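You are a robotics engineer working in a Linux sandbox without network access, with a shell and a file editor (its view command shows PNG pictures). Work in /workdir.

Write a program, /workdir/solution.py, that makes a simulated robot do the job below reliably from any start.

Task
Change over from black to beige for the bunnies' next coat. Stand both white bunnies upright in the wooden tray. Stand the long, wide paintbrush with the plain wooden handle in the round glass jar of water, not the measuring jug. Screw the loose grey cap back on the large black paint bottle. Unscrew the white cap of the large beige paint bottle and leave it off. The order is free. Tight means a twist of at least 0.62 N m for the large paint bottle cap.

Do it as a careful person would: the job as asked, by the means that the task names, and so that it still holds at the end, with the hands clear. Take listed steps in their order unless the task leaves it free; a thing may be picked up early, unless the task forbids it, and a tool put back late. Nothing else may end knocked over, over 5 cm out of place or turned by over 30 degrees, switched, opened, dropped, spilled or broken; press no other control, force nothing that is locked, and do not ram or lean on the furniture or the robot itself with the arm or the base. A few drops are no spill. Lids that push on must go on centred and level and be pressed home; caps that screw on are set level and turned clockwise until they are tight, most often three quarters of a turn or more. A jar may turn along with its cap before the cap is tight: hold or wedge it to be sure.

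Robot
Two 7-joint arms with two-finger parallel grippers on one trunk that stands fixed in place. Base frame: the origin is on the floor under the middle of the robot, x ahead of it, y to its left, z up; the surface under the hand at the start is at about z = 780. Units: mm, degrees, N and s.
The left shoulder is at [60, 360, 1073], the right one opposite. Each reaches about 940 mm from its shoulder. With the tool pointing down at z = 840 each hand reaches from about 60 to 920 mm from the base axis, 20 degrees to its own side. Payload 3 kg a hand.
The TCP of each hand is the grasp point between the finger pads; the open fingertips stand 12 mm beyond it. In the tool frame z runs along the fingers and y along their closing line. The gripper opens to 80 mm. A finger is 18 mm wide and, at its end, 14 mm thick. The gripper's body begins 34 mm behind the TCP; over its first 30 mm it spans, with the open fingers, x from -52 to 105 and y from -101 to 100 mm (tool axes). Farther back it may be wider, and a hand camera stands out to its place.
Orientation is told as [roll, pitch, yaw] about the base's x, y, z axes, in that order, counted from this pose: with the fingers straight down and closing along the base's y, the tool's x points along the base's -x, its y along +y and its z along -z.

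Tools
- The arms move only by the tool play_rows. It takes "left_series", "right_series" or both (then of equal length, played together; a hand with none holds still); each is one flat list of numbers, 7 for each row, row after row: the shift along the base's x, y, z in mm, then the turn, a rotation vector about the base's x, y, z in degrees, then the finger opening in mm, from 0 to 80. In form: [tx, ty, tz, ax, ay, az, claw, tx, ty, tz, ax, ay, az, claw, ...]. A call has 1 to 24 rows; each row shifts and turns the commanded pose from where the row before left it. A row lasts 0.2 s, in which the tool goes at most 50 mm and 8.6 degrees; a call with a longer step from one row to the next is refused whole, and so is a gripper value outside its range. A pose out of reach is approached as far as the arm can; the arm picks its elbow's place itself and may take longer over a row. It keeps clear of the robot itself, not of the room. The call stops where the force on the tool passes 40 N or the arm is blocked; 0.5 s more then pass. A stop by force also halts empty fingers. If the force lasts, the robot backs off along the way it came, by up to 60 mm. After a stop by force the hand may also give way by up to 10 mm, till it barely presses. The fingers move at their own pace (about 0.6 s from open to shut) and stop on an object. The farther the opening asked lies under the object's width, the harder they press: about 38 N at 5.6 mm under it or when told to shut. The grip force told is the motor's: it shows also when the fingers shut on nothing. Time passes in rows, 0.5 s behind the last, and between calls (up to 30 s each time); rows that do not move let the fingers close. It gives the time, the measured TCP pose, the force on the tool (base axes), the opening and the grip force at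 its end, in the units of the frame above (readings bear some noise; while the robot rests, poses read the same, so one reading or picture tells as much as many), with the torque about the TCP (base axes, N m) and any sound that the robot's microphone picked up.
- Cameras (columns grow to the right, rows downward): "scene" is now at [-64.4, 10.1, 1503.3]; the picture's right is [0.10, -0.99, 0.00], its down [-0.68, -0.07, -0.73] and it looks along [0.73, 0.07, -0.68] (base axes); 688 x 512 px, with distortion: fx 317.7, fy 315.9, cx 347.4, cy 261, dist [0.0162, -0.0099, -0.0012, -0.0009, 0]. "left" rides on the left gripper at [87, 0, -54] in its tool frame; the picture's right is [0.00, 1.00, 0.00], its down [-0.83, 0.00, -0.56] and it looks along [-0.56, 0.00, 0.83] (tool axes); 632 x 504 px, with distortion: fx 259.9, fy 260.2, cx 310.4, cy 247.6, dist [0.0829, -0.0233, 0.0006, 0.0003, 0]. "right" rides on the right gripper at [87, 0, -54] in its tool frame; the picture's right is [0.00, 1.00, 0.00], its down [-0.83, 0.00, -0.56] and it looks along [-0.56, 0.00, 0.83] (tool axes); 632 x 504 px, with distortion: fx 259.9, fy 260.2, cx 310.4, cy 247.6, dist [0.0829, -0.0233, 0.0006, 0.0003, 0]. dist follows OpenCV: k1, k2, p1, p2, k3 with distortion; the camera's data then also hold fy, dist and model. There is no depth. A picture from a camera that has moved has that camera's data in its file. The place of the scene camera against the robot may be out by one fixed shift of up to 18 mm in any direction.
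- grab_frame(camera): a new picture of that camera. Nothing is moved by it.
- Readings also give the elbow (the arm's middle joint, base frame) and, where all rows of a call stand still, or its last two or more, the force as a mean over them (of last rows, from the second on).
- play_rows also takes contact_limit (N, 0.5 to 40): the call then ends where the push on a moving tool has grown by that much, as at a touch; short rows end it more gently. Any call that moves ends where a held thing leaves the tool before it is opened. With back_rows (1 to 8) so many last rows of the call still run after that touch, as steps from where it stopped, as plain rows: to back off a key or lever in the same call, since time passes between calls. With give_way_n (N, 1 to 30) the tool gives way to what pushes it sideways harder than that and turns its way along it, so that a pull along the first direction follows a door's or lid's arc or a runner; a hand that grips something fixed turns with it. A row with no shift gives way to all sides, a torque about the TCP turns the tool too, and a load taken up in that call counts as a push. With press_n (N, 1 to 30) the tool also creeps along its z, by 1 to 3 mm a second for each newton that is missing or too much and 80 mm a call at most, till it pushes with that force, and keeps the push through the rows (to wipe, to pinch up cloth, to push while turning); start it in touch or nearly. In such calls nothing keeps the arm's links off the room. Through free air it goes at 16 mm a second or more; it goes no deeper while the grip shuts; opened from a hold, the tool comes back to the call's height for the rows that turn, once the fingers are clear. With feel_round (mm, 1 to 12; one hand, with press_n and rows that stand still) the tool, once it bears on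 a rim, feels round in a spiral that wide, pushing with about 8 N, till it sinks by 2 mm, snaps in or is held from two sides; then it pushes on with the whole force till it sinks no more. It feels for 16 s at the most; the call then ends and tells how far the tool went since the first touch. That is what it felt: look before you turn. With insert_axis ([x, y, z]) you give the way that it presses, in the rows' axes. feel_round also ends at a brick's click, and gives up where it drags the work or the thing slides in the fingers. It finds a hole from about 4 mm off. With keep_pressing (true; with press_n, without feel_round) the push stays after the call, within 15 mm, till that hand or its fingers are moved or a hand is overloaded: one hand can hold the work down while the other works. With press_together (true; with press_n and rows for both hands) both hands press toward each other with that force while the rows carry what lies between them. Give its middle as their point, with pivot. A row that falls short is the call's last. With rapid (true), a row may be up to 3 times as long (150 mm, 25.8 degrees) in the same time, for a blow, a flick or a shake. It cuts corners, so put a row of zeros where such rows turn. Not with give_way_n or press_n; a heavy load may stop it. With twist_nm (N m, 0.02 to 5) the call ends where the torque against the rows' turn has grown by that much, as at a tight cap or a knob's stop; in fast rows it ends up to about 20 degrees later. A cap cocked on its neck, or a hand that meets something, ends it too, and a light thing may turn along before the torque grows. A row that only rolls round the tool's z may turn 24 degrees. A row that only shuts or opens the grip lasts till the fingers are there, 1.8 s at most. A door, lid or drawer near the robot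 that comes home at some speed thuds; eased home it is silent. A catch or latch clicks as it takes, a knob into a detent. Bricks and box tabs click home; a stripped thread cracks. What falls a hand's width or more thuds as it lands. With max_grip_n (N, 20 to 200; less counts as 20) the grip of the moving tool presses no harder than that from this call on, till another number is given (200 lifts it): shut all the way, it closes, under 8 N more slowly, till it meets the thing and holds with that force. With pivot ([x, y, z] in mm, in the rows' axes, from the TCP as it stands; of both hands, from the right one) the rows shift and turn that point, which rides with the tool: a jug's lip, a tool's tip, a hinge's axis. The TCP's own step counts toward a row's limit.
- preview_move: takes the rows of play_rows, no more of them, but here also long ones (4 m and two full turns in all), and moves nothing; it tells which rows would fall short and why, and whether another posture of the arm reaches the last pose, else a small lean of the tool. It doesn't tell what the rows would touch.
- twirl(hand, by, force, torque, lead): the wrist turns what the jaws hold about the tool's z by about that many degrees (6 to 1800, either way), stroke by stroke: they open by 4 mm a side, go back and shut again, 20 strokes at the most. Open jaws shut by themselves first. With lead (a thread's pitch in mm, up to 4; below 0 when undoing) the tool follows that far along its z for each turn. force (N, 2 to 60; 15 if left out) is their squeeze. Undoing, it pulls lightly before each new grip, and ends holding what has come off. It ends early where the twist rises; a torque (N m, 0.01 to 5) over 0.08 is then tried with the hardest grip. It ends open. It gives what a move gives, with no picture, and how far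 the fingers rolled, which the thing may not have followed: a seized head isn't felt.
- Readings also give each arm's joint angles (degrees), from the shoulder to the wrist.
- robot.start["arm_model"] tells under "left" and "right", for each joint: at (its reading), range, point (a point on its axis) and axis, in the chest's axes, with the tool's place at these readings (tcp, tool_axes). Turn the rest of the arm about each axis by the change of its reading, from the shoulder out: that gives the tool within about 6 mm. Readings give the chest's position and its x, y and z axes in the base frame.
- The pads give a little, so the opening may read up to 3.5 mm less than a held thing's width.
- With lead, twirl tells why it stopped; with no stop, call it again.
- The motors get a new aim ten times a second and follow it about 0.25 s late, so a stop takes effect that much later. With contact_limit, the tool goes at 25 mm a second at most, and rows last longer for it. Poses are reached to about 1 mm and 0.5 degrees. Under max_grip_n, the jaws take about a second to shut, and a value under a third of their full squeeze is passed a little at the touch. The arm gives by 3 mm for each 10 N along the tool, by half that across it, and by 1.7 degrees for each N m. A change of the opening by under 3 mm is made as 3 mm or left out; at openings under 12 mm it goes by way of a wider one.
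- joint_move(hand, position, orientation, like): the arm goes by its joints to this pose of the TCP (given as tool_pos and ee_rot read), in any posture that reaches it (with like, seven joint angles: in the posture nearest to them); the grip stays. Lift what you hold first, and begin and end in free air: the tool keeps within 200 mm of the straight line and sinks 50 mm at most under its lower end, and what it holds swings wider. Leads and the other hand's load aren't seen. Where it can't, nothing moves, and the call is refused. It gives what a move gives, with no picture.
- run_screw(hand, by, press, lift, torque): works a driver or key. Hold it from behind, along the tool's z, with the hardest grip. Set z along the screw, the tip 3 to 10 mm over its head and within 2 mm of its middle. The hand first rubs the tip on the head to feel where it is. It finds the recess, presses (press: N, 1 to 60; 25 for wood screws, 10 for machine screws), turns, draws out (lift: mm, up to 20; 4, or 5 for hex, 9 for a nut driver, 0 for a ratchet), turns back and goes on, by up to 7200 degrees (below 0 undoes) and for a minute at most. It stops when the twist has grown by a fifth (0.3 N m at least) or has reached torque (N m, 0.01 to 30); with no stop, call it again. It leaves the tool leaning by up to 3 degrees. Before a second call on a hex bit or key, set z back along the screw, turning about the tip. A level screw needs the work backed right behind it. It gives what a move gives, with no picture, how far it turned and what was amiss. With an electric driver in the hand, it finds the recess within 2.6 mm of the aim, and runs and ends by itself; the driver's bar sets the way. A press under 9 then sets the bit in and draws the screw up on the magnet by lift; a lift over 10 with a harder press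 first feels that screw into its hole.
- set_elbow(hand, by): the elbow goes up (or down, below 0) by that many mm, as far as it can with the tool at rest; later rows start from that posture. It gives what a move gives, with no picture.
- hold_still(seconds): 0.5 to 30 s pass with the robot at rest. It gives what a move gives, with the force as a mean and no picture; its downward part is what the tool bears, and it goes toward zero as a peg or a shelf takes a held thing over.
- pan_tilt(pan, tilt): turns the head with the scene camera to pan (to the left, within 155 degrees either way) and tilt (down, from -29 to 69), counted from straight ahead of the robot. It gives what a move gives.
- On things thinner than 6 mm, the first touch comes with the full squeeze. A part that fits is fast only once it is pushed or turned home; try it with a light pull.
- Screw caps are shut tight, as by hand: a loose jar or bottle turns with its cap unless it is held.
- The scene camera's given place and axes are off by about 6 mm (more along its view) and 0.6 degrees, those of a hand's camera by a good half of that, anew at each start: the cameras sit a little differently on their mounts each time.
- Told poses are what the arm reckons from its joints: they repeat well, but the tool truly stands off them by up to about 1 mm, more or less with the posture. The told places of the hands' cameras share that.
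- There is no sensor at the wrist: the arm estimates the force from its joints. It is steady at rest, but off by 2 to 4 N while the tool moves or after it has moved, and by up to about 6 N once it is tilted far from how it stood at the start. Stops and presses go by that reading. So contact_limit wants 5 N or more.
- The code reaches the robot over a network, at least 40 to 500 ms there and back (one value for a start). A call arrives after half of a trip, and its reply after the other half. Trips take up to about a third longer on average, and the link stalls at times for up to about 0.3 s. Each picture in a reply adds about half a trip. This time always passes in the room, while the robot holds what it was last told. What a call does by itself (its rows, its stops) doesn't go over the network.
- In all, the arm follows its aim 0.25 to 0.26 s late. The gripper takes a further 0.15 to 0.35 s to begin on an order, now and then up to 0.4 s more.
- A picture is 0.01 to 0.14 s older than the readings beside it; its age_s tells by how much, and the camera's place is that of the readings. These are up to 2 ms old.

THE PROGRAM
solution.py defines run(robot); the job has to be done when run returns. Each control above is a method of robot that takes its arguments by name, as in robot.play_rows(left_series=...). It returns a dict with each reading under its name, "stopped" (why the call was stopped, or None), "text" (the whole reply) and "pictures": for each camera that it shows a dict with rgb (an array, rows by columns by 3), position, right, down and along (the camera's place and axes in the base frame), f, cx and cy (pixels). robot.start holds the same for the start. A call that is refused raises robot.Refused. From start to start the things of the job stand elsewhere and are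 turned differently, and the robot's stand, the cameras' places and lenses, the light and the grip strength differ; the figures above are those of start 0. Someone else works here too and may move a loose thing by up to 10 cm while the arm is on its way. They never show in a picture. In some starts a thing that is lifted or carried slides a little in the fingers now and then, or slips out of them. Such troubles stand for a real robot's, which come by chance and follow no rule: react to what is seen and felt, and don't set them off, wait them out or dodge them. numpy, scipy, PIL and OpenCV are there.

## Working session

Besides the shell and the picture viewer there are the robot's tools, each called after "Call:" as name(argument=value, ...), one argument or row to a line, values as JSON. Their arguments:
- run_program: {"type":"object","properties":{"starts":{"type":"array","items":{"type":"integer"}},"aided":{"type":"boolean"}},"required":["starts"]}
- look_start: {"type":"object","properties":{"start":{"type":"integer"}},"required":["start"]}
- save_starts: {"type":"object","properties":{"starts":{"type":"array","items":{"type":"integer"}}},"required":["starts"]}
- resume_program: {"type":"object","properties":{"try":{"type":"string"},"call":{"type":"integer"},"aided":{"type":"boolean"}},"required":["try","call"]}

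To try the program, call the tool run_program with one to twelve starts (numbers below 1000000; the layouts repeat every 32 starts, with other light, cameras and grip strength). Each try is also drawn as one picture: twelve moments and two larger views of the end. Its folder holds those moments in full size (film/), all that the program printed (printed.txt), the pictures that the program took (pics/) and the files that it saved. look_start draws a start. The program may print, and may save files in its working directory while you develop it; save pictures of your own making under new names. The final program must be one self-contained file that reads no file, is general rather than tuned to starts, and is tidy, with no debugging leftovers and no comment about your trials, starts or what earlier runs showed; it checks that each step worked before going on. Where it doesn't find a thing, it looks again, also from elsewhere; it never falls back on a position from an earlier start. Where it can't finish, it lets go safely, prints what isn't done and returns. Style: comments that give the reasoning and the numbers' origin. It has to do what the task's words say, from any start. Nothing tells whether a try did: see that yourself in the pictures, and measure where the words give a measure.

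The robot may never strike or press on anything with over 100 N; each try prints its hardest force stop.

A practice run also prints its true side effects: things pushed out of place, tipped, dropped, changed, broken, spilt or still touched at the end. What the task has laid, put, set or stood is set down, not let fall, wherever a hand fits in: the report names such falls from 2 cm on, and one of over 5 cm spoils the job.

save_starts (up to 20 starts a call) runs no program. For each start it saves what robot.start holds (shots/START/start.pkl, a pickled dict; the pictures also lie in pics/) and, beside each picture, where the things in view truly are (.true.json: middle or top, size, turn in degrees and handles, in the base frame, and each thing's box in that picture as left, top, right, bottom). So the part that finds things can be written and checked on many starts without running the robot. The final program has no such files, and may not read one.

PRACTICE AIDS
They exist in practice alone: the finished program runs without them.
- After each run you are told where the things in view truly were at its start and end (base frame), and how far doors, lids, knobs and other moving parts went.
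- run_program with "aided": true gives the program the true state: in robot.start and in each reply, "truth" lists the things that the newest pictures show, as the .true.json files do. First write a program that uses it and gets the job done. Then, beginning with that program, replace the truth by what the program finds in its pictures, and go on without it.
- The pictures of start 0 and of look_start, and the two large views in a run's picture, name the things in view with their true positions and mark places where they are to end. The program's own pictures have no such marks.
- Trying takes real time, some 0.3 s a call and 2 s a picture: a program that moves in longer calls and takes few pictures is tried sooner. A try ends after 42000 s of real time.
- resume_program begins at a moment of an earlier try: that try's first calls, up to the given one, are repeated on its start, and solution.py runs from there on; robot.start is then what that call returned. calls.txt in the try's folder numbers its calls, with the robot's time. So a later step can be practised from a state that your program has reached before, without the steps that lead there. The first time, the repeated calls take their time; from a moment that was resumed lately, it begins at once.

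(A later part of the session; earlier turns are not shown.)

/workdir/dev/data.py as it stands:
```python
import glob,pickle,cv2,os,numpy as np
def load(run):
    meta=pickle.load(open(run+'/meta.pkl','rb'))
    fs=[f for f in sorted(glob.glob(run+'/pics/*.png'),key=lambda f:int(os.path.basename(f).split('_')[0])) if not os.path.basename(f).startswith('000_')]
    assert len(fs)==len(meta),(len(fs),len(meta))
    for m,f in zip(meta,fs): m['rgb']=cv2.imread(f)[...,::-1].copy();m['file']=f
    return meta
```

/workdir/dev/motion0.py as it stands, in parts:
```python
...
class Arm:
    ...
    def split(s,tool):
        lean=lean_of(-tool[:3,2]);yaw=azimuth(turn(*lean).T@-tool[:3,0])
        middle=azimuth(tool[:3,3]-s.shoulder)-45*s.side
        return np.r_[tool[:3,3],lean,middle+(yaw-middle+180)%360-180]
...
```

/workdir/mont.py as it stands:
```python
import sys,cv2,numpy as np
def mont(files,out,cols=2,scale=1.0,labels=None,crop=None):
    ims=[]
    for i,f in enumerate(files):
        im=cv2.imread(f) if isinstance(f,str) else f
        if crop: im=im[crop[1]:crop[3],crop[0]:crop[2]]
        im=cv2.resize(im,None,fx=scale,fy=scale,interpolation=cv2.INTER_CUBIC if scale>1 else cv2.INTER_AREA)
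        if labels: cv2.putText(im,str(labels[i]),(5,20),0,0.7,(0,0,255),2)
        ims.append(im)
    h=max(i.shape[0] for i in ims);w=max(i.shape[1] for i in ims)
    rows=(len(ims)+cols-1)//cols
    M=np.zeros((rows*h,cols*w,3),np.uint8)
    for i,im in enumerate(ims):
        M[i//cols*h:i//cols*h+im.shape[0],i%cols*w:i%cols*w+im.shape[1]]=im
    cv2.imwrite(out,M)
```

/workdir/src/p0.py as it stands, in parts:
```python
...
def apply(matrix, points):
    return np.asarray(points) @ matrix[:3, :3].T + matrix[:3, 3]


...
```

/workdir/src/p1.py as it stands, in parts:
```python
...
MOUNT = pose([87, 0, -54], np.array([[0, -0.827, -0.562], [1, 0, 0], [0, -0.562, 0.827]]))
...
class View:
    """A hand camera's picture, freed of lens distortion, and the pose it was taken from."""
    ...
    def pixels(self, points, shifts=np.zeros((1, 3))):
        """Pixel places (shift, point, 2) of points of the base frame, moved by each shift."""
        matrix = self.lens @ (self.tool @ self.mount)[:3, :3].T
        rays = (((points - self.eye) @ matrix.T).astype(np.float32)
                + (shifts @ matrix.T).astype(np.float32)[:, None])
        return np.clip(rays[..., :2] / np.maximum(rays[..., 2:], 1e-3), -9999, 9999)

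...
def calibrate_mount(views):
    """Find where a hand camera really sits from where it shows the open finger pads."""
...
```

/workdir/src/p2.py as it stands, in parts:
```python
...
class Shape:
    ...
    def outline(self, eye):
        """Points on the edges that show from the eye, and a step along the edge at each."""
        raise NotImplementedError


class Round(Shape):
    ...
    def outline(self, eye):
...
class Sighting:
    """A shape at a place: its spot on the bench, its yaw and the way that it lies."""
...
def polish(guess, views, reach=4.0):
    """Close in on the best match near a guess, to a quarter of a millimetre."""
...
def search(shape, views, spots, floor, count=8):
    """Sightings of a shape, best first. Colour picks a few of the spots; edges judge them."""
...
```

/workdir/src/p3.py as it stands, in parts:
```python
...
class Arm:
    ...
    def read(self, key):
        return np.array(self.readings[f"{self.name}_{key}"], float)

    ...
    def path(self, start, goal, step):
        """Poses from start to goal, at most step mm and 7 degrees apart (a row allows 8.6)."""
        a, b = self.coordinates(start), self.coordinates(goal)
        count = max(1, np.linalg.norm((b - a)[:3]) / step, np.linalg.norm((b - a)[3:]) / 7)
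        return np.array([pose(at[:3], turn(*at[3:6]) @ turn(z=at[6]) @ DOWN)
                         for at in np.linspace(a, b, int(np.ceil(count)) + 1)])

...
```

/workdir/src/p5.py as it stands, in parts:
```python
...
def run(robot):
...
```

Call:
run_program(
  starts=[1,13],
  aided=true,
)

```text
start 1: the program ran to its end; ended at 6970 s after 2874 calls; force stops 0; side effects: none; picture: runs/011_start1/film.png
truly, at the start (base frame, mm): bunny figurine middle [656.0, 128.0, 810.0], turned -143.0 degrees; wooden tray top [386.0, 260.0, 785.0], turned -121.0 degrees; bunny figurine middle [654.0, 47.0, 810.0], turned 16.0 degrees; wide flat paintbrush middle [585.0, -356.0, 785.0], turned 82.0 degrees; rinse jar middle [333.0, -252.0, 828.0], turned 144.0 degrees; large paint bottle middle [627.0, -148.0, 851.0], turned -112.0 degrees; large paint bottle middle [338.0, 22.0, 851.0], turned -73.0 degrees; large paint bottle cap middle [470.0, -250.0, 792.0], turned -90.0 degrees; paint cup middle [695.0, -295.0, 798.0], turned -90.0 degrees; large paint bottle cap middle [338.0, 22.0, 919.0], turned -73.0 degrees; paint cup middle [675.0, -370.0, 798.0], turned -90.0 degrees; paint cup middle [713.0, -218.0, 798.0], turned -90.0 degrees; lower palette sheet middle [677.0, 40.0, 780.0], its own corners [[555.0, 176.0, 783.0], [568.0, -89.0, 781.0], [792.0, -91.0, 780.0], [785.0, 190.0, 786.0]], 100% lying open; upper palette sheet middle [681.0, 33.0, 781.0], its own corners [[554.0, 170.0, 783.0], [585.0, -113.0, 786.0], [799.0, -104.0, 785.0], [784.0, 188.0, 787.0]], 100% lying open; banding wheel plate middle [650.0, 395.0, 820.0], turned to 0.0 degrees (shut 0.0, open 360.0)
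truly, at the end (base frame, mm): bunny figurine middle [414.0, 313.0, 815.0], turned 145.0 degrees; wooden tray top [386.0, 260.0, 785.0], turned -121.0 degrees; bunny figurine middle [353.0, 209.0, 815.0], turned 119.0 degrees; wide flat paintbrush middle [295.0, -250.0, 892.0], turned -2.0 degrees; rinse jar middle [333.0, -252.0, 828.0], turned 144.0 degrees; large paint bottle middle [625.0, -146.0, 851.0], turned -112.0 degrees; large paint bottle middle [342.0, 20.0, 851.0], turned -71.0 degrees; large paint bottle cap middle [506.0, -470.0, 792.0], turned 73.0 degrees; banding wheel plate middle [650.0, 395.0, 820.0], turned to 0.0 degrees (shut 0.0, open 360.0); wooden tray middle [386.0, 260.0, 791.0], turned -121.0 degrees; banding wheel middle [650.0, 395.0, 797.0], turned -90.0 degrees; craft dryer middle [680.0, 594.0, 809.0], turned -135.0 degrees; paint cup middle [675.0, -370.0, 798.0], turned -90.0 degrees; cleaning rag middle [633.0, -687.0, 781.0], its own corners [[541.0, -608.0, 781.0], [553.0, -775.0, 781.0], [720.0, -764.0, 783.0], [708.0, -597.0, 781.0]], 100% lying open; paint cup middle [695.0, -295.0, 798.0], turned -90.0 degrees
truly, parts that move: banding wheel plate turns from 0 (shut) to 360 (open) degrees: 0 at the start, 0 to 0 on the way, 0 at the end; craft dryer switch slides from 0 (shut) to 12 (open) mm: 0 at the start, 0 to 0 on the way, 0 at the end
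the bunnies in the tray: the tray is not where it seemed to be.
While standing the bunnies in the tray: the tray is not where it seemed to be.
While screwing the grey cap onto the black bottle: the right hand did not get to its goal: stopped in row 5 (right hand): the held thing left the tool; the commanded pose is now the measured one.
While screwing the grey cap onto the black bottle: the load slipped out of the right hand.
While screwing the grey cap onto the black bottle: the load slipped out of the right hand.
While taking the white cap off the beige bottle: the right hand did not get to its goal: it fell short.
While taking the white cap off the beige bottle: the right hand did not get to its goal: it fell short.
While taking the white cap off the beige bottle: the right hand did not get to its goal: it fell short.
While standing the bunnies in the tray: the load slipped out of the left hand.
While screwing the grey cap onto the black bottle: no good hold on the grey cap was found.
While screwing the grey cap onto the black bottle: the right hand did not get to its goal: it fell short.
While screwing the grey cap onto the black bottle: the right hand did not get to its goal: it fell short.
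While taking the white cap off the beige bottle: the right hand did not get to its goal: stopped in row 12 (right hand): the force on the tool changed by as much as was asked (hand on the other arm); the commanded pose now lies on the row's line, as far along as the tool got.
While taking the white cap off the beige bottle: the left hand did not get to its goal: it fell short.
While taking the white cap off the beige bottle: the left hand did not get to its goal: it fell short.
While screwing the grey cap onto the black bottle: no good hold on the grey cap was found.
While screwing the grey cap onto the black bottle: no good hold on the grey cap was found.
While screwing the grey cap onto the black bottle: the right hand did not get to its goal: stopped in row 4 (right hand): the held thing left the tool; the commanded pose is now the measured one.
While taking the white cap off the beige bottle: the load slipped out of the right hand.
While taking the white cap off the beige bottle: the left hand did not get to its goal: it fell short.
While taking the white cap off the beige bottle: the left hand did not get to its goal: it fell short.
Not done: screwing the grey cap onto the black bottle; taking the white cap off the beige bottle.
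time 6970 cpu 822 pictures 785

start 13: the program crashed; ended at 2028 s after 924 calls; force stops 0; side effects: black paint is still touched; picture: runs/011_start13/film.png
truly, at the start (base frame, mm): bunny figurine middle [701.0, 228.0, 810.0], turned 145.0 degrees; wooden tray top [383.0, 430.0, 785.0], turned -104.0 degrees; bunny figurine middle [599.0, 133.0, 810.0], turned -153.0 degrees; wide flat paintbrush middle [585.0, -256.0, 785.0], turned 82.0 degrees; rinse jar middle [351.0, -361.0, 828.0], turned 75.0 degrees; large paint bottle middle [627.0, -48.0, 851.0], turned -113.0 degrees; large paint bottle middle [516.0, 126.0, 851.0], turned 108.0 degrees; large paint bottle cap middle [516.0, 126.0, 919.0], turned 108.0 degrees; paint cup middle [675.0, -270.0, 798.0], turned -90.0 degrees; paint cup middle [695.0, -195.0, 798.0], turned -90.0 degrees; small paint bottle cap middle [860.0, -315.0, 865.0], turned -76.0 degrees; paint cup middle [713.0, -118.0, 798.0], turned -90.0 degrees; small paint bottle cap middle [868.0, -383.0, 865.0], turned -91.0 degrees; small paint bottle middle [860.0, -315.0, 823.0], turned -76.0 degrees; wooden stir stick middle [775.0, -350.0, 781.0], turned -86.0 degrees; large paint bottle cap middle [470.0, -150.0, 792.0], turned -90.0 degrees
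truly, at the end (base frame, mm): wide flat paintbrush middle [313.0, -359.0, 892.0], turned -1.0 degrees; rinse jar middle [351.0, -361.0, 828.0], turned 75.0 degrees; large paint bottle middle [627.0, -47.0, 852.0], turned -112.0 degrees; large paint bottle middle [515.0, 126.0, 851.0], turned 108.0 degrees; paint cup middle [713.0, -118.0, 798.0], turned -90.0 degrees; paint cup middle [695.0, -195.0, 798.0], turned -90.0 degrees; upper palette sheet middle [681.0, 133.0, 781.0], its own corners [[555.0, 270.0, 783.0], [585.0, -13.0, 787.0], [799.0, -4.0, 785.0], [784.0, 288.0, 787.0]], 100% lying open; large paint bottle cap middle [515.0, 126.0, 919.0], turned 108.0 degrees; lower palette sheet middle [677.0, 140.0, 780.0], its own corners [[555.0, 276.0, 783.0], [568.0, 11.0, 781.0], [792.0, 9.0, 780.0], [785.0, 289.0, 786.0]], 100% lying open; large paint bottle cap middle [473.0, -174.0, 792.0], turned -79.0 degrees; paint cup middle [675.0, -270.0, 798.0], turned -90.0 degrees; wooden stir stick middle [775.0, -350.0, 781.0], turned -86.0 degrees; small paint bottle cap middle [860.0, -315.0, 865.0], turned -76.0 degrees; small paint bottle middle [860.0, -315.0, 823.0], turned -76.0 degrees; wooden stir stick middle [797.0, -362.0, 781.0], turned -93.0 degrees; small paint bottle cap middle [868.0, -383.0, 865.0], turned -91.0 degrees
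truly, parts that move: banding wheel plate turns from 0 (shut) to 360 (open) degrees: 0 at the start, 0 to 0 on the way, 0 at the end; craft dryer switch slides from 0 (shut) to 12 (open) mm: 0 at the start, 0 to 0 on the way, 0 at the end; glue gun trigger turns from 0 (shut) to 22 (open) degrees: -0 at the start, -0 to -0 on the way, -0 at the end
 in the jar: the right hand did not get to its goal: it fell short.
While standing the brush in the jar: the right hand did not get to its goal: it fell short.
While standing the brush in the jar: the right hand did not get to its goal: it fell short.
While standing the bunnies in the tray: the right hand did not get to its goal: it fell short.
While standing the bunnies in the tray: the right hand did not get to its goal: it fell short.
While standing the bunnies in the tray: the right hand did not get to its goal: it fell short.
While screwing the grey cap onto the black bottle: the right hand did not get to its goal: it fell short.
While screwing the grey cap onto the black bottle: the right hand did not get to its goal: it fell short.
While screwing the grey cap onto the black bottle: the right hand did not get to its goal: it fell short.
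While taking the white cap off the beige bottle: the right hand did not get to its goal: it fell short.
While taking the white cap off the beige bottle: the right hand did not get to its goal: it fell short.
While taking the white cap off the beige bottle: the right hand did not get to its goal: it fell short.
While standing the brush in the jar: the right hand did not get to its goal: it fell short.
While standing the brush in the jar: the right hand did not get to its goal: it fell short.
While standing the brush in the jar: the right hand did not get to its goal: it fell short.
time 2028 cpu 254 pictures 246
Traceback (most recent call last):
  File "solution.py", line 1465, in run
    try: _run(robot)
         ~~~~^^^^^^^
  File "solution.py", line 1404, in run
    job.clear_hands()
    ~~~~~~~~~~~~~~~^^
  File "solution.py", line 1213, in clear_hands
    self.retire(arm)
    ~~~~~~~~~~~^^^^^
  File "solution.py", line 1207, in retire
    self.travel_alone(arm, arm.parking)
    ~~~~~~~~~~~~~~~~~^^^^^^^^^^^^^^^^^^
  File "solution.py", line 1434, in new
    r=old(*a,**k);after(r,*a,**k);return r
  File "solution.py", line 1119, in travel_alone
    arm.move(start, step)
    ~~~~~~~~^^^^^^^^^^^^^
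  File "solution.py", line 779, in move
    raise Trouble(f"the {self.name} hand did not get to its goal: {stopped or 'it fell short'}")
<run_path>.Trouble: the right hand did not get to its goal: it fell short
```

```bash
cd /workdir && grep -v "  at \|find" runs/011_start1/log.txt | cut -c1-210 | sed -n '8,135p'
```

```text
   0.0       TRUE large paint bottle cap 338 22 919 yaw -73.0 tilt 0
   3.3       TRUE wooden tray 386 260 791 yaw -121.0 tilt 0
  57.4 inspect tray TRAY(384 260 780 y58 r0 c0.76 e0.94) err -2.0 0.2
  69.5 inspect first bunny BUNNY(653 46 780 y20 r0 c0.71 e0.55) err -1.2 -0.8
  82.6 inspect second bunny BUNNY(657 128 780 y224 r0 c0.69 e0.57) err 1.0 0.0
  82.6 grasp -4 ('left', '-12 0 29', 'cost 2')
  98.5 still second bunny True
 104.8   grip left 25.4 F 42.3 T -0.08
 106.9       TRUE bunny figurine 655 127 835 yaw -143.0 tilt 0
 108.6       TRUE bunny figurine 655 128 879 yaw -143.0 tilt 0
 112.2       TRUE bunny figurine 415 313 878 yaw 142.0 tilt 1
 113.8       TRUE bunny figurine 416 313 865 yaw 142.0 tilt 1
 113.8 still tray False
 121.0       TRUE bunny figurine 382 266 967 yaw -81.0 tilt 15
 124.1       TRUE bunny figurine 379 261 967 yaw -26.0 tilt 15
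 127.2       TRUE bunny figurine 382 256 967 yaw 29.0 tilt 15
 127.2 inspect tray TRAY(384 260 780 y59 r0 c0.71 e0.91) err -2.0 0.0
 138.9       TRUE bunny figurine 414 314 864 yaw 142.0 tilt 2
 138.9 still tray False
 146.0       TRUE bunny figurine 383 266 967 yaw -81.0 tilt 15
 149.2       TRUE bunny figurine 379 260 968 yaw -26.0 tilt 15
 152.4       TRUE bunny figurine 380 255 966 yaw 29.0 tilt 15
 152.4 inspect tray TRAY(384 260 780 y59 r0 c0.71 e0.90) err -2.0 -0.5
 164.0 still tray False
 171.2       TRUE bunny figurine 381 266 967 yaw -81.0 tilt 15
 174.4       TRUE bunny figurine 379 260 967 yaw -26.0 tilt 15
 177.6       TRUE bunny figurine 381 254 967 yaw 29.0 tilt 15
 177.6 inspect tray TRAY(386 259 780 y59 r0 c0.71 e0.90) err -0.5 -1.0
 177.6 TROUBLE the tray is not where it seemed to be
 185.5       TRUE bunny figurine 655 127 868 yaw -144.0 tilt 1
 188.2       TRUE bunny figurine 655 129 829 yaw -144.0 tilt 1
 192.1       TRUE bunny figurine 656 129 810 yaw -144.0 tilt 2
 192.1    stop left 666.9 137.6 809.4 -11.0 10.5 0.0 -135.7 | stopped in row 16 (left hand): the force on the tool changed by as much as was asked; the commanded pose now lies on the row's line, as far along as
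 263.0 inspect tray TRAY(384 260 780 y59 r0 c0.70 e0.95) err -2.2 -0.5
 275.0 inspect first bunny BUNNY(654 46 780 y19 r0 c0.66 e0.53) err 0.5 -0.8
 287.6 inspect second bunny BUNNY(658 129 780 y222 r0 c0.66 e0.53) err 1.2 0.8
 287.6 grasp -4 ('left', '-12 0 29', 'cost 2')
 304.3 still second bunny True
 311.0   grip left 25.4 F 42.2 T 0.04
 313.2       TRUE bunny figurine 657 128 835 yaw -144.0 tilt 0
 314.8       TRUE bunny figurine 657 129 878 yaw -147.0 tilt 2
 318.4       TRUE bunny figurine 413 312 875 yaw 140.0 tilt 3
 320.1       TRUE bunny figurine 413 313 862 yaw 140.0 tilt 3
 320.1 still tray False
 327.2       TRUE bunny figurine 382 265 963 yaw -83.0 tilt 16
 330.4       TRUE bunny figurine 379 259 963 yaw -28.0 tilt 16
 333.6       TRUE bunny figurine 380 254 964 yaw 27.0 tilt 16
 333.6 inspect tray TRAY(384 260 780 y59 r0 c0.70 e0.91) err -2.2 -0.2
 345.4 still tray False
 352.6       TRUE bunny figurine 382 266 963 yaw -84.0 tilt 16
 355.8       TRUE bunny figurine 379 260 963 yaw -28.0 tilt 16
 358.9       TRUE bunny figurine 381 255 964 yaw 27.0 tilt 16
 358.9 inspect tray TRAY(384 260 780 y58 r0 c0.69 e0.93) err -2.0 0.2
 369.4       TRUE bunny figurine 411 317 872 yaw 138.0 tilt 4
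 371.0       TRUE bunny figurine 410 316 860 yaw 138.0 tilt 3
 371.0 still tray False
 373.0       TRUE bunny figurine 410 316 875 yaw 138.0 tilt 3
 378.1       TRUE bunny figurine 383 261 962 yaw -85.0 tilt 18
 381.3       TRUE bunny figurine 382 259 960 yaw -29.0 tilt 18
 384.6       TRUE bunny figurine 384 258 961 yaw 26.0 tilt 18
 384.6 inspect tray TRAY(384 260 780 y59 r0 c0.70 e0.92) err -2.0 -0.2
 384.6 TROUBLE the tray is not where it seemed to be
 392.9       TRUE bunny figurine 653 125 875 yaw -149.0 tilt 4
 396.1       TRUE bunny figurine 652 125 825 yaw -149.0 tilt 4
 399.6       TRUE bunny figurine 652 125 810 yaw -149.0 tilt 2
 399.6    stop left 668.0 136.3 813.9 -10.2 11.4 0.0 -137.1 | stopped in row 14 (left hand): the force on the tool changed by as much as was asked; the commanded pose now lies on the row's line, as far along as
 469.8 inspect tray TRAY(384 260 780 y59 r0 c0.71 e0.94) err -2.2 -0.2
 481.8 inspect first bunny BUNNY(654 126 780 y220 r0 c0.69 e0.50) err 0.8 0.5
 488.0 TROUBLE the left hand did not get to its goal: it fell short
 549.2 inspect black bottle BLACK_OPEN(627 -148 780 y0 r0 c0.84 e1.56) err 0.0 0.2
 560.7 inspect grey cap GREY_CAP(470 -250 780 y0 r0 c0.94 e0.84) err -0.2 0.0
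 574.1 still black bottle True
 580.2   grip left 47.5 F 41.8 T 0.12
 594.9 held BLACK_OPEN(628 -148 780 y0 r0 c0.77 e1.33) err 0.5 0.5 75.0 q -112 -71 122 84 128 97 57 ik 15 54 20 82 71 56 52
 594.9 grasp -inf None
 594.9 grasp -4 ('right', '0 0 16', 'cost 0')
 613.4 still grey cap True
 619.1   grip right 51.1 F 42.2 T 0.08
 621.3       TRUE large paint bottle cap 470 -251 817 yaw -90.0 tilt 0
 623.4       TRUE large paint bottle cap 470 -250 910 yaw -90.0 tilt 0
 630.5       TRUE large paint bottle cap 500 -176 910 yaw 90.0 tilt 0
 635.6       TRUE large paint bottle cap 500 -175 811 yaw 90.0 tilt 0
 639.4       TRUE large paint bottle cap 500 -175 792 yaw 90.0 tilt 0
 639.4    stop right 500.3 -173.9 796.0 0.1 -0.0 0.0 35.6 | stopped in row 15 (right hand): the force on the tool changed by as much as was asked; the commanded pose now lies on the row's line, as far along as 
 639.4 lowered 0.4 0.5 0.2
 654.7 inspect grey cap GREY_CAP(500 -175 780 y0 r0 c0.93 e0.77) err -0.5 0.3
 654.7 grasp -inf None
 654.7 grasp -0 ('right', '0 0 16', 'cost 0')
 665.1 still grey cap True
 670.9   grip right 51.1 F 42.0 T -0.05
 673.0       TRUE large paint bottle cap 500 -175 817 yaw 90.0 tilt 0
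 674.9       TRUE large paint bottle cap 500 -175 874 yaw 90.0 tilt 0
 679.9       TRUE large paint bottle cap 501 -175 812 yaw 90.0 tilt 0
 683.7    stop right 500.7 -174.2 796.0 -0.3 0.1 0.0 36.2 | stopped in row 16 (right hand): the force on the tool changed by as much as was asked; the commanded pose now lies on the row's line, as far along as 
 683.7 lowered 0.4 0.6 -0.1
 699.1 inspect grey cap GREY_CAP(500 -175 780 y0 r0 c0.94 e0.75) err -0.6 0.3
 699.1 grasp -inf None
 699.1 grasp -0 ('right', '0 0 16', 'cost 0')
 709.7 still grey cap True
 715.6   grip right 51.1 F 41.7 T 0.01
 717.8       TRUE large paint bottle cap 501 -175 817 yaw 90.0 tilt 0
 724.6       TRUE large paint bottle cap 500 -175 811 yaw 90.0 tilt 0
 728.4    stop right 499.5 -175.4 795.7 -0.0 0.4 0.0 36.0 | stopped in row 15 (right hand): the force on the tool changed by as much as was asked; the commanded pose now lies on the row's line, as far along as 
 728.4 lowered -0.3 -0.3 -0.2
 743.7 inspect grey cap GREY_CAP(500 -175 780 y0 r0 c0.94 e0.76) err -0.0 -0.3
 743.7 grasp -inf None
 743.7 grasp -0 ('right', '0 0 16', 'cost 0')
 754.2 still grey cap True
 760.0   grip right 51.1 F 42.5 T 0.04
 762.2       TRUE large paint bottle cap 500 -175 817 yaw 90.0 tilt 0
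 769.0       TRUE large paint bottle cap 501 -174 812 yaw 90.0 tilt 0
 772.9    stop right 500.4 -174.4 796.6 -0.1 0.3 0.0 36.1 | stopped in row 16 (right hand): the force on the tool changed by as much as was asked; the commanded pose now lies on the row's line, as far along as 
 772.9 lowered 0.1 0.0 -0.3
 788.5 inspect grey cap GREY_CAP(500 -175 780 y0 r0 c0.93 e0.75) err -0.7 0.0
 788.5 TROUBLE no good hold on the grey cap was found
 860.6 inspect black bottle BLACK_OPEN(627 -148 780 y0 r0 c0.86 e1.63) err 0.0 0.5
 871.9 inspect grey cap GREY_CAP(500 -175 780 y0 r0 c0.94 e0.79) err -0.8 0.0
 885.8 still black bottle True
 891.8   grip left 47.8 F 41.3 T 0.24
 906.6 held BLACK_OPEN(627 -148 780 y0 r0 c0.73 e1.37) err 0.2 0.0 52.5 q -130 -79 128 53 115 108 58 ik 22 68 11 54 58 84 59
 906.6 grasp -inf None
 906.6 grasp -4 ('right', '0 0 16', 'cost 0')
 924.5 still grey cap True
 930.2   grip right 51.1 F 41.9 T -0.06
 932.8       TRUE large paint bottle cap 501 -176 800 yaw 90.0 tilt 0
 934.7       TRUE large paint bottle cap 501 -176 858 yaw 90.0 tilt 0
 936.9       TRUE large paint bottle cap 500 -251 857 yaw 120.0 tilt 0
 940.5       TRUE large paint bottle cap 500 -251 795 yaw 120.0 tilt 0
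```

```bash
cd /workdir && grep "  at \|TROUBLE" runs/011_start1/log.txt | cut -c1-150 | awk '$1<620' | awk 'NR<=22 || $1>465'; echo; grep -n -B7 -A5 "TROUBLE.*\(left the tool\|slipped\)" runs/011_start1/log.txt | grep "TRUE\|TROUBLE\|grip" | cut -c1-130 | head -70
```

```text
  51.1   at left 380 276 970 0 -0 0 -73 q 22 -31 -8 165 -6 45 -53
  54.2   at left 367 263 970 0 -0 0 -18 q 13 -32 5 166 3 46 -2
  57.4   at left 370 245 970 0 -0 0 37 q 4 -32 18 165 13 46 48
  63.2   at left 651 68 970 0 -0 0 -83 q 9 26 20 99 -10 56 -50
  66.4   at left 636 57 970 0 -0 0 -28 q 17 24 12 102 -6 55 4
  69.5   at left 635 39 970 0 -0 0 27 q 26 25 4 100 -2 56 58
  76.3   at left 650 147 970 0 -0 0 -76 q 5 20 16 107 -7 53 -52
  79.4   at left 636 135 970 0 -0 0 -21 q 12 18 10 110 -4 53 2
  82.6   at left 638 116 970 0 -0 0 34 q 20 20 3 108 -1 53 57
  98.5   at left 676 146 862 -10 11 0 -136 q -7 40 27 96 -6 55 -117
 113.8   at left 427 305 864 7 13 -0 -210 q -30 1 40 152 -8 42 -193
 121.0   at left 379 279 970 0 -0 0 -72 q -29 -42 48 163 37 55 -86
 124.1   at left 366 266 970 0 -0 0 -17 q -34 -53 56 163 48 63 -36
 127.2   at left 369 248 970 0 -0 0 38 q -41 -61 64 160 56 71 16
 138.9   at left 426 305 864 7 13 -0 -210 q -42 1 52 152 -8 42 -194
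 146.0   at left 379 279 970 0 -0 0 -72 q -37 -48 55 162 45 61 -92
 149.2   at left 366 266 970 0 -0 0 -17 q -41 -60 61 162 54 70 -40
 152.4   at left 369 247 970 0 -0 0 38 q -45 -70 67 160 61 78 12
 164.0   at left 426 305 864 7 13 -0 -210 q -59 1 69 152 -9 42 -192
 171.2   at left 379 278 970 0 -0 0 -72 q -43 -56 61 161 52 67 -97
 174.4   at left 366 265 970 0 -0 0 -17 q -44 -68 65 162 59 76 -45
 177.6   at left 369 247 970 0 -0 0 38 q -48 -76 68 159 65 85 9
 466.5   at left 365 264 970 0 -0 0 -18 q -52 -83 69 160 68 91 -51
 469.8   at left 368 245 970 0 -0 0 37 q -50 -82 69 158 68 90 7
 475.4   at left 648 143 970 0 -0 0 -77 q -96 -60 97 104 62 77 -92
 478.5   at left 634 131 970 0 -0 0 -22 q -93 -66 92 105 67 82 -38
 481.8   at left 636 113 970 0 -0 0 33 q -93 -71 90 102 71 86 18
 488.0 TROUBLE the left hand did not get to its goal: it fell short
 491.1   at left 400 500 1060 0 -0 0 0 q -103 -82 59 145 60 99 -73
 494.0   at right 400 -500 1060 0 -0 0 0 q -21 -31 -2 151 -1 60 -22
 542.8   at right 610 -137 993 0 -0 0 -34 q -8 15 32 114 -10 54 63
 546.0   at right 608 -155 993 0 -0 0 21 q -18 14 40 116 -11 54 8
 549.2   at right 621 -167 993 0 -0 0 76 q -26 18 48 114 -16 55 -46
 554.5   at right 453 -238 970 0 -0 0 -40 q -28 -20 46 150 20 46 42
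 557.6   at right 449 -256 970 0 -0 0 15 q -17 -19 34 152 15 45 -11
 560.7   at right 461 -270 970 0 -0 0 70 q -12 -16 25 151 10 44 -64
 564.7   at right 400 -500 1060 0 -0 0 0 q -37 -32 14 151 8 61 -30
 574.1   at left 642 -93 892 -68 18 0 75 q -114 -69 119 88 125 102 56
 586.6   at right 627 -148 1000 0 -0 0 39 q -16 18 39 111 -13 56 -10
 594.9   at right 627 -148 1000 0 -0 0 111 q -24 20 48 111 -17 57 -79
 613.4   at right 470 -250 851 0 -0 0 216 q -9 6 23 152 -6 23 -197

1296-4163.9   grip right 51.1 F 42.0 T -0.09
1297-4166.1       TRUE large paint bottle cap 551 -251 817 yaw -21.0 tilt 0
1298-4167.8       TRUE large paint bottle cap 555 -236 794 yaw -19.0 tilt 5
1300:4167.8 TROUBLE the right hand did not get to its goal: stopped in row 5 (right hand): the held thing left the tool; the comma
1301:4167.8 TROUBLE the load slipped out of the right hand
1302-4169.1       TRUE large paint bottle cap 554 -233 792 yaw -17.0 tilt 0
1336-4313.4   grip right 50.6 F 41.6 T -0.18
1337-4315.6       TRUE large paint bottle cap 553 -233 817 yaw -16.0 tilt 0
1338-4317.4       TRUE large paint bottle cap 554 -233 874 yaw -16.0 tilt 0
1339-4319.2       TRUE large paint bottle cap 525 -300 874 yaw -16.0 tilt 0
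1340:4319.2 TROUBLE the load slipped out of the right hand
1341-4321.9       TRUE large paint bottle cap 529 -305 792 yaw -14.0 tilt 0
1438-4731.2   grip left 25.7 F 42.5 T 0.11
1439-4733.9       TRUE bunny figurine 661 136 817 yaw -156.0 tilt 4
1440-4735.5       TRUE bunny figurine 661 136 861 yaw -156.0 tilt 4
1441:4735.5 TROUBLE the load slipped out of the left hand
1442-4737.9       TRUE bunny figurine 569 248 810 yaw -179.0 tilt 0
2000-6701.4   grip right 50.9 F 42.1 T -0.09
2001-6703.5       TRUE large paint bottle cap 524 -451 817 yaw 47.0 tilt 0
2002-6706.6       TRUE large paint bottle cap 505 -469 792 yaw 73.0 tilt 1
2004:6706.6 TROUBLE the right hand did not get to its goal: stopped in row 4 (right hand): the held thing left the tool; the comma
2005:6706.6 TROUBLE the load slipped out of the right hand
```

```bash
cd /workdir && grep "  at \|TROUBLE\|stop\|held" runs/011_start13/log.txt | cut -c1-220 | awk '$1>330 && $1<900' | head -70; grep -c . runs/011_start13/log.txt; head -c 1500 runs/011_start13/printed.txt
```

```text
 333.5   at left 377 448 970 0 -0 0 -42 q -41 -34 29 164 21 48 -73
 336.5   at left 372 430 970 0 -0 0 13 q -48 -41 40 165 32 53 -24
 339.5   at left 384 416 970 0 -0 0 68 q -58 -46 53 162 43 58 26
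 346.2   at left 390 389 864 7 13 -0 -30 q -62 -12 64 160 6 38 -36
 350.1   at left 379 466 970 0 -0 0 -39 q -47 -34 32 164 23 48 -75
 353.0   at left 375 448 970 0 -0 0 16 q -55 -40 43 164 34 53 -25
 356.0   at left 387 434 970 0 -0 0 71 q -64 -47 55 161 44 59 24
 362.7   at left 390 389 864 7 13 -0 -30 q -67 -15 69 160 11 38 -40
 366.6   at left 379 466 970 0 -0 0 -39 q -50 -34 35 163 25 49 -76
 369.6   at left 375 448 970 0 -0 0 16 q -57 -42 46 164 36 54 -27
 372.6   at left 387 434 970 0 -0 0 71 q -66 -48 57 161 46 60 23
 372.6 TROUBLE the tray is not where it seemed to be
 380.9   at left 713 221 829 8 12 -0 -33 q -135 -56 137 83 32 69 -36
 384.9    stop left 712.8 220.8 809.8 8.0 12.2 -0.0 -33.0 | stopped in row 16 (left hand): the force on the tool changed by as much as was asked; the commanded pose now lies on the row's line, as far along as the tool go
 394.2   at left 400 500 1060 0 -0 0 0 q -145 51 129 148 -38 74 10
 397.2   at right 400 -500 1060 0 -0 0 0 q -18 -32 -4 151 -2 60 -20
 443.3   at left 376 451 970 0 -0 0 -42 q -139 56 119 161 -52 66 -19
 446.3   at left 372 433 970 0 -0 0 13 q -144 50 126 163 -45 61 34
 449.3   at left 384 419 970 0 -0 0 68 q -144 44 129 163 -40 57 88
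 454.3   at left 375 495 970 0 -0 0 -35 q -138 64 113 158 -59 74 -13
 457.3   at left 373 477 970 0 -0 0 20 q -143 54 119 160 -51 65 39
 460.3   at left 387 464 970 0 -0 0 75 q -148 43 126 160 -42 56 89
 467.9   at left 693 255 970 0 -0 0 -66 q -48 49 72 100 -50 70 -27
 470.9   at left 682 241 970 0 -0 0 -11 q -44 41 66 104 -42 64 26
 473.9   at left 687 223 970 0 -0 0 44 q -36 36 57 102 -34 61 78
 486.8   at left 726 215 862 8 13 -0 -30 q -22 61 53 76 -48 82 6
 502.6   at left 375 374 864 -8 13 0 30 q -114 29 99 161 -34 46 49
 507.7   at left 378 443 970 0 -0 0 -43 q -134 60 117 160 -55 71 -16
 510.7   at left 373 425 970 0 -0 0 12 q -141 52 124 163 -47 62 36
 513.7   at left 385 411 970 0 -0 0 67 q -144 44 130 163 -39 56 87
 520.3   at left 378 360 864 7 13 -0 -30 q -104 31 98 158 -49 55 9
 524.3   at left 379 441 970 0 -0 0 -44 q -135 59 118 161 -55 69 -17
 527.3   at left 374 423 970 0 -0 0 11 q -142 50 125 163 -46 61 34
 530.3   at left 385 409 970 0 -0 0 66 q -142 45 129 162 -41 57 88
 535.1   at left 380 377 864 -8 13 0 30 q -112 33 96 159 -38 48 51
 540.3   at left 378 445 970 0 -0 0 -43 q -134 62 116 160 -56 72 -15
 543.2   at left 373 428 970 0 -0 0 12 q -140 53 123 163 -48 64 36
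 546.3   at left 385 413 970 0 -0 0 67 q -142 45 129 162 -41 57 88
 546.3 TROUBLE the tray is not where it seemed to be
 554.5   at left 714 221 830 7 13 -0 -30 q -23 61 51 80 -48 78 6
 557.8    stop left 714.8 221.1 814.7 7.4 13.0 -0.0 -30.5 | stopped in row 13 (left hand): the force on the tool changed by as much as was asked; the commanded pose now lies on the row's line, as far along as the tool go
 566.9   at left 400 500 1060 0 -0 0 0 q -142 53 128 148 -41 76 13
 570.0   at right 400 -500 1060 0 -0 0 0 q -20 -32 -2 151 -1 60 -22
 617.1   at right 610 -40 993 0 -0 0 -26 q -1 23 35 104 -16 58 66
 620.1   at right 610 -59 993 0 -0 0 29 q -10 23 42 106 -19 58 12
 623.1   at right 625 -69 993 0 -0 0 84 q -18 29 51 103 -26 60 -40
 628.0   at right 453 -143 970 0 -0 0 -28 q -23 -14 52 144 15 45 45
 631.0   at right 453 -161 970 0 -0 0 27 q -14 -13 41 146 12 44 -9
 634.0   at right 468 -172 970 0 -0 0 82 q -8 -10 33 144 8 44 -63
 638.3   at right 400 -500 1060 0 -0 0 0 q -39 -32 16 151 10 61 -30
 647.2   at left 649 4 892 -65 27 0 67 q -23 64 54 90 26 58 64
 659.5   at right 628 -48 1000 0 -0 0 32 q -10 28 44 100 -22 62 11
 667.7   at right 628 -48 1000 0 -0 0 104 q -18 33 56 100 -30 64 -56
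 667.7 held BLACK_OPEN(628 -48 780 y0 r0 c0.78 e1.23) err 1.0 -0.2 67.5 q -20 67 55 91 27 51 64 ik 9 49 15 88 65 70 47
 686.0   at right 471 -150 851 0 -0 0 0 q -29 17 52 144 -28 29 47
 700.8   at right 525 -200 816 0 -0 0 0 q -27 26 42 136 -37 28 45
 704.6    stop right 525.6 -198.7 795.8 0.2 -0.0 0.0 0.0 | stopped in row 16 (right hand): the force on the tool changed by as much as was asked; the commanded pose now lies on the row's line, as far along as the tool go
 712.4   at right 509 -187 970 0 -0 0 -36 q -46 -9 67 139 11 45 49
 715.4   at right 507 -205 970 0 -0 0 19 q -37 -8 56 140 9 44 -7
 718.4   at right 520 -218 970 0 -0 0 74 q -32 -5 49 138 5 45 -60
 729.8   at right 526 -199 851 0 -0 0 0 q -23 18 40 138 -24 30 36
 744.2   at right 525 -200 816 -0 -0 0 0 q -20 24 36 137 -32 27 42
 748.1    stop right 524.8 -200.0 795.9 -0.1 0.1 0.0 0.1 | stopped in row 16 (right hand): the force on the tool changed by as much as was asked; the commanded pose now lies on the row's line, as far along as the tool go
 756.1   at right 509 -188 970 0 -0 0 -36 q -30 -5 51 139 6 45 53
 759.1   at right 506 -206 970 0 -0 0 19 q -25 -7 44 140 7 44 -5
 762.1   at right 519 -219 970 0 -0 0 74 q -21 -4 38 139 3 45 -59
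 773.6   at right 525 -200 851 0 -0 0 0 q -16 16 33 139 -19 29 32
 788.0   at right 525 -200 816 -0 0 0 -0 q -13 22 29 138 -26 25 37
 791.7    stop right 526.0 -200.5 795.8 -0.1 0.0 0.0 -0.1 | stopped in row 15 (right hand): the force on the tool changed by as much as was asked; the commanded pose now lies on the row's line, as far along as the tool g
 799.6   at right 509 -189 970 0 -0 0 -36 q -19 -4 40 139 4 45 54
743
While standing the bunnies in the tray: the tray is not where it seemed to be.
While standing the bunnies in the tray: the tray is not where it seemed to be.
While standing the bunnies in the tray: the tray is not where it seemed to be.
While screwing the grey cap onto the black bottle: no good hold on the grey cap was found.
While screwing the grey cap onto the black bottle: no good hold on the grey cap was found.
While screwing the grey cap onto the black bottle: no good hold on the grey cap was found.
While taking the white cap off the beige bottle: the right hand did not get to its goal: it fell short.
While taking the white cap off the beige bottle: the right hand did not get to its goal: it fell short.
While taking the white cap off the beige bottle: the right hand did not get to its goal: it fell short.
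While screwing the grey cap onto the black bottle: the right hand did not get to its goal: it fell short.
While screwing the grey cap onto the black bottle: the right hand did not get to its goal: it fell short.
While screwing the grey cap onto the black bottle: the right hand did not get to its goal: it fell short.
While taking the white cap off the beige bottle: the right hand did not get to its goal: it fell short.
While taking the white cap off the beige bottle: the right hand did not get to its goal: it fell short.
While taking the white cap off the beige bottle: the right hand did not get to its goal: it fell short.
While standing the brush in the jar: the right h
```

```bash
cd /workdir/dev && cat >> lib.py <<'EOF'
class Run:
    """lazy views of a full run"""
    def __init__(s,run):
        s.run=run=run if run.startswith('/') else '/workdir/runs/'+run;s.meta=pickle.load(open(run+'/meta.pkl','rb'))
        s.files=[f for f in sorted(glob.glob(run+'/pics/*.png'),key=lambda f:int(os.path.basename(f).split('_')[0])) if not os.path.basename(f).startswith('000_')]
        s.mount={}
        for h in('left','right'):
            f=run+f'/mount_{h}.npy'
            if not os.path.exists(f): np.save(f,calibrate_mount([s[i] for i in [i for i,m in enumerate(s.meta) if m['cam']==h][:3]]))
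            s.mount[h]=np.load(f)
    def __getitem__(s,i):
        if isinstance(i,slice): return [s[k] for k in range(*i.indices(len(s.meta)))]
        p=dict(s.meta[i]);p['rgb']=cv2.imread(s.files[i])[...,::-1].copy()
        v=View(p,p['tool'],p['opening'],s.mount.get(p['cam'],MOUNT),p['load']);v.truth=p['truth'];v.n=i;v.time=p['time'];return v
    def tagged(s,tag): return [i for i,m in enumerate(s.meta) if m['tag']==tag]
def drawn(v,*things,mask=True):
    im=v.rgb[...,::-1].copy()
    if mask: im[v.clear==0]=im[v.clear==0]*[1,.7,.7]
    for t in things:
        P,_=t.shape.outline(apply(np.linalg.inv(t.pose),v.eye))
        for u in v.pixels(apply(t.pose,P))[0]: cv2.circle(im,(int(round(u[0])),int(round(u[1]))),1,(0,0,255),-1)
    return im
def S(x): return '(%.1f %.1f y%.0f r%d c%.2f e%.2f)'%(*x.spot[:2],x.yaw,x.rest,x.colour,x.edges)
EOF
cat > t.py <<'EOF'
from lib import *
import re
ims=[]
for run in('011_start1','011_start13'):
    R=Run(run);print(len(R.meta),len(R.files));L=open(R.run+'/log.txt').read().split('\n');last={};cnt={}
    for i,l in enumerate(L):
        m=re.match(r'\s*[\d.]+ inspect (.*) ([A-Z_]+)\((\S+) (\S+) (\S+) y(\S+) r(\d)',l)
        if m: last[m[1]]=Sighting(globals()[m[2]],[float(m[k]) for k in(3,4,5)],float(m[6]),int(m[7]))
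        m=re.match(r'\s*[\d.]+ still (.*) (True|False)',l)
        if m:
            n=int(re.search(r' v(\d+)\+1',L[i-1])[1]);k=(m[1][-5:],m[2]);cnt[k]=cnt.get(k,0)+1
            if cnt[k]<=(4 if m[2]=='False' else 1):
                v=R[n];p=polish(last[m[1]],[v]);print(run[-2:],n,m[1],m[2],S(last[m[1]])[:18],S(p),'|',L[i-1].split('+1')[1][:110])
                if cnt[k]==1 and run=='011_start1': ims.append(drawn(v,p))
    print(cnt)
mont(ims[:9],'/workdir/v/a.png',3,.7)
EOF
python t.py
```

```text
785 785
t1 15 second bunny True (657.0 128.0 y224  (655.8 127.0 y224 r0 c0.68 e0.68) |  BUNNY(656 127 780 y224 r0 c0.68 e0.68) err -0.2 -1.0 BUNNY(606 2 780 y89 r1 c0.46 e0.44) err -52.9 -44.2
t1 16 tray False (384.0 260.0 y58 r (381.8 261.8 y59 r0 c0.09 e1.27) |  TRAY(403 249 780 y58 r0 c0.85 e0.40) err 16.8 -10.8 TRAY(368 195 780 y56 r0 c0.79 e0.11) err -18.0 -65.2
t1 20 tray False (384.0 260.0 y59 r (381.8 261.5 y59 r0 c0.18 e1.26) |  TRAY(403 248 780 y58 r0 c0.85 e0.39) err 17.0 -11.5 TRAY(421 278 780 y59 r0 c0.83 e0.23) err 34.8 17.5
t1 24 tray False (384.0 260.0 y59 r (382.0 261.2 y59 r0 c0.17 e1.27) |  TRAY(404 248 780 y59 r0 c0.85 e0.39) err 17.5 -11.8 TRAY(421 277 780 y59 r0 c0.83 e0.23) err 35.0 17.2
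t1 44 tray False (384.0 260.0 y59 r (382.0 261.5 y59 r0 c0.15 e1.27) |  TRAY(408 285 780 y58 r0 c0.55 e0.59) err 22.2 25.0 TRAY(396 230 780 y61 r0 c0.84 e0.25) err 10.0 -30.0
t1 80 black bottle True (627.0 -148.0 y0 r (627.2 -148.2 y0 r0 c0.79 e1.80) |  BLACK_OPEN(627 -148 780 y0 r0 c0.79 e1.80) err 0.2 -0.2 BLACK_CAPPED(627 -149 780 y0 r0 c0.44 e0.97) err 0.0 
t1 83 grey cap True (470.0 -250.0 y0 r (470.0 -250.0 y0 r0 c0.76 e0.98) |  GREY_CAP(470 -250 780 y0 r0 c0.76 e0.98) err 0.0 0.0
t1 190 brush False (584.0 -355.0 y82  (585.2 -354.8 y82 r0 c1.09 e1.08) |  BRUSH(586 -348 780 y82 r0 c1.10 e1.04) err 1.2 8.0 BRUSH(576 -410 780 y82 r0 c1.03 e0.87) err -9.5 -54.5
t1 194 brush True (585.0 -355.0 y82  (586.0 -353.8 y82 r0 c1.12 e1.03) |  BRUSH(586 -354 780 y82 r0 c1.11 e1.03) err 1.0 2.0 BRUSH(576 -410 780 y82 r0 c1.02 e0.88) err -9.2 -54.5
t1 195 jar True (332.0 -252.0 y0 r (332.8 -252.0 y0 r0 c0.37 e0.95) |  JAR(333 -252 780 y0 r0 c0.37 e0.95) err -0.2 0.0 JAR(347 -219 780 y0 r0 c0.27 e0.07) err 14.0 32.8
t1 570 tray True (384.0 260.0 y59 r (382.5 261.0 y60 r0 c0.45 e1.18) |  TRAY(404 249 780 y58 r0 c0.86 e0.46) err 18.2 -11.2 TRAY(388 223 780 y58 r0 c0.92 e0.24) err 2.5 -37.0
{('bunny', 'True'): 11, ('tray', 'False'): 24, ('ottle', 'True'): 28, ('y cap', 'True'): 37, ('brush', 'False'): 1, ('brush', 'True'): 1, ('jar', 'True'): 1, ('tray', 'True'): 2}
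246 246
13 15 first bunny True (600.0 133.0 y215  (600.5 132.8 y214 r0 c0.72 e0.83) |  BUNNY(600 133 780 y214 r0 c0.72 e0.83) err 1.5 -0.2
13 16 tray True (378.0 427.0 y76 r (382.2 430.2 y76 r0 c0.55 e1.01) |  TRAY(362 436 780 y76 r0 c0.59 e0.54) err -21.2 5.5 TRAY(386 402 780 y70 r0 c0.76 e0.32) err 3.0 -28.5
13 18 tray False (378.0 427.0 y76 r (382.8 429.5 y76 r0 c0.17 e1.00) |  TRAY(358 333 780 y66 r0 c0.39 e0.23) err -24.5 -97.2 TRAY(364 462 780 y75 r0 c0.47 e0.09) err -18.5 31.5
13 22 tray False (379.0 431.0 y76 r (382.5 429.8 y76 r0 c0.18 e1.01) |  TRAY(360 436 780 y76 r0 c0.48 e0.42) err -23.5 5.8 TRAY(366 342 780 y76 r0 c0.38 e0.45) err -17.0 -88.5
13 26 tray False (384.0 430.0 y76 r (382.5 429.8 y76 r0 c0.24 e1.05) |  TRAY(366 460 780 y76 r0 c0.47 e0.12) err -17.5 30.5 TRAY(369 358 780 y26 r0 c0.56 e-0.00) err -14.2 -72.2
13 46 tray False (379.0 431.0 y76 r (382.5 429.5 y76 r0 c0.24 e1.02) |  TRAY(375 338 780 y76 r0 c0.55 e0.21) err -8.0 -91.8 TRAY(345 385 780 y56 r0 c0.45 e0.11) err -38.2 -45.2
13 98 black bottle True (628.0 -48.0 y0 r0 (628.0 -48.2 y0 r0 c0.82 e1.68) |  BLACK_OPEN(628 -48 780 y0 r0 c0.82 e1.69) err 1.0 -0.2 BLACK_CAPPED(621 -57 780 y0 r0 c0.28 e0.40) err -6.2 -
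13 101 grey cap True (471.0 -150.0 y0 r (470.8 -150.2 y0 r0 c0.87 e1.09) |  GREY_CAP(471 -150 780 y0 r0 c0.87 e1.08) err 0.8 -0.2
13 221 brush True (586.0 -256.0 y82  (585.5 -252.5 y82 r0 c1.01 e1.14) |  BRUSH(586 -246 780 y82 r0 c1.01 e1.08) err 1.5 10.5 BRUSH(576 -310 780 y81 r0 c0.95 e0.83) err -9.2 -54.5
13 222 jar True (352.0 -361.0 y0 r (351.8 -361.5 y0 r0 c0.46 e1.03) |  JAR(352 -362 780 y0 r0 c0.46 e1.03) err 0.8 -0.5 JAR(370 -328 780 y0 r0 c0.37 e0.02) err 18.8 33.5
{('bunny', 'True'): 5, ('tray', 'True'): 2, ('tray', 'False'): 10, ('ottle', 'True'): 7, ('y cap', 'True'): 12, ('brush', 'True'): 1, ('jar', 'True'): 1}
```

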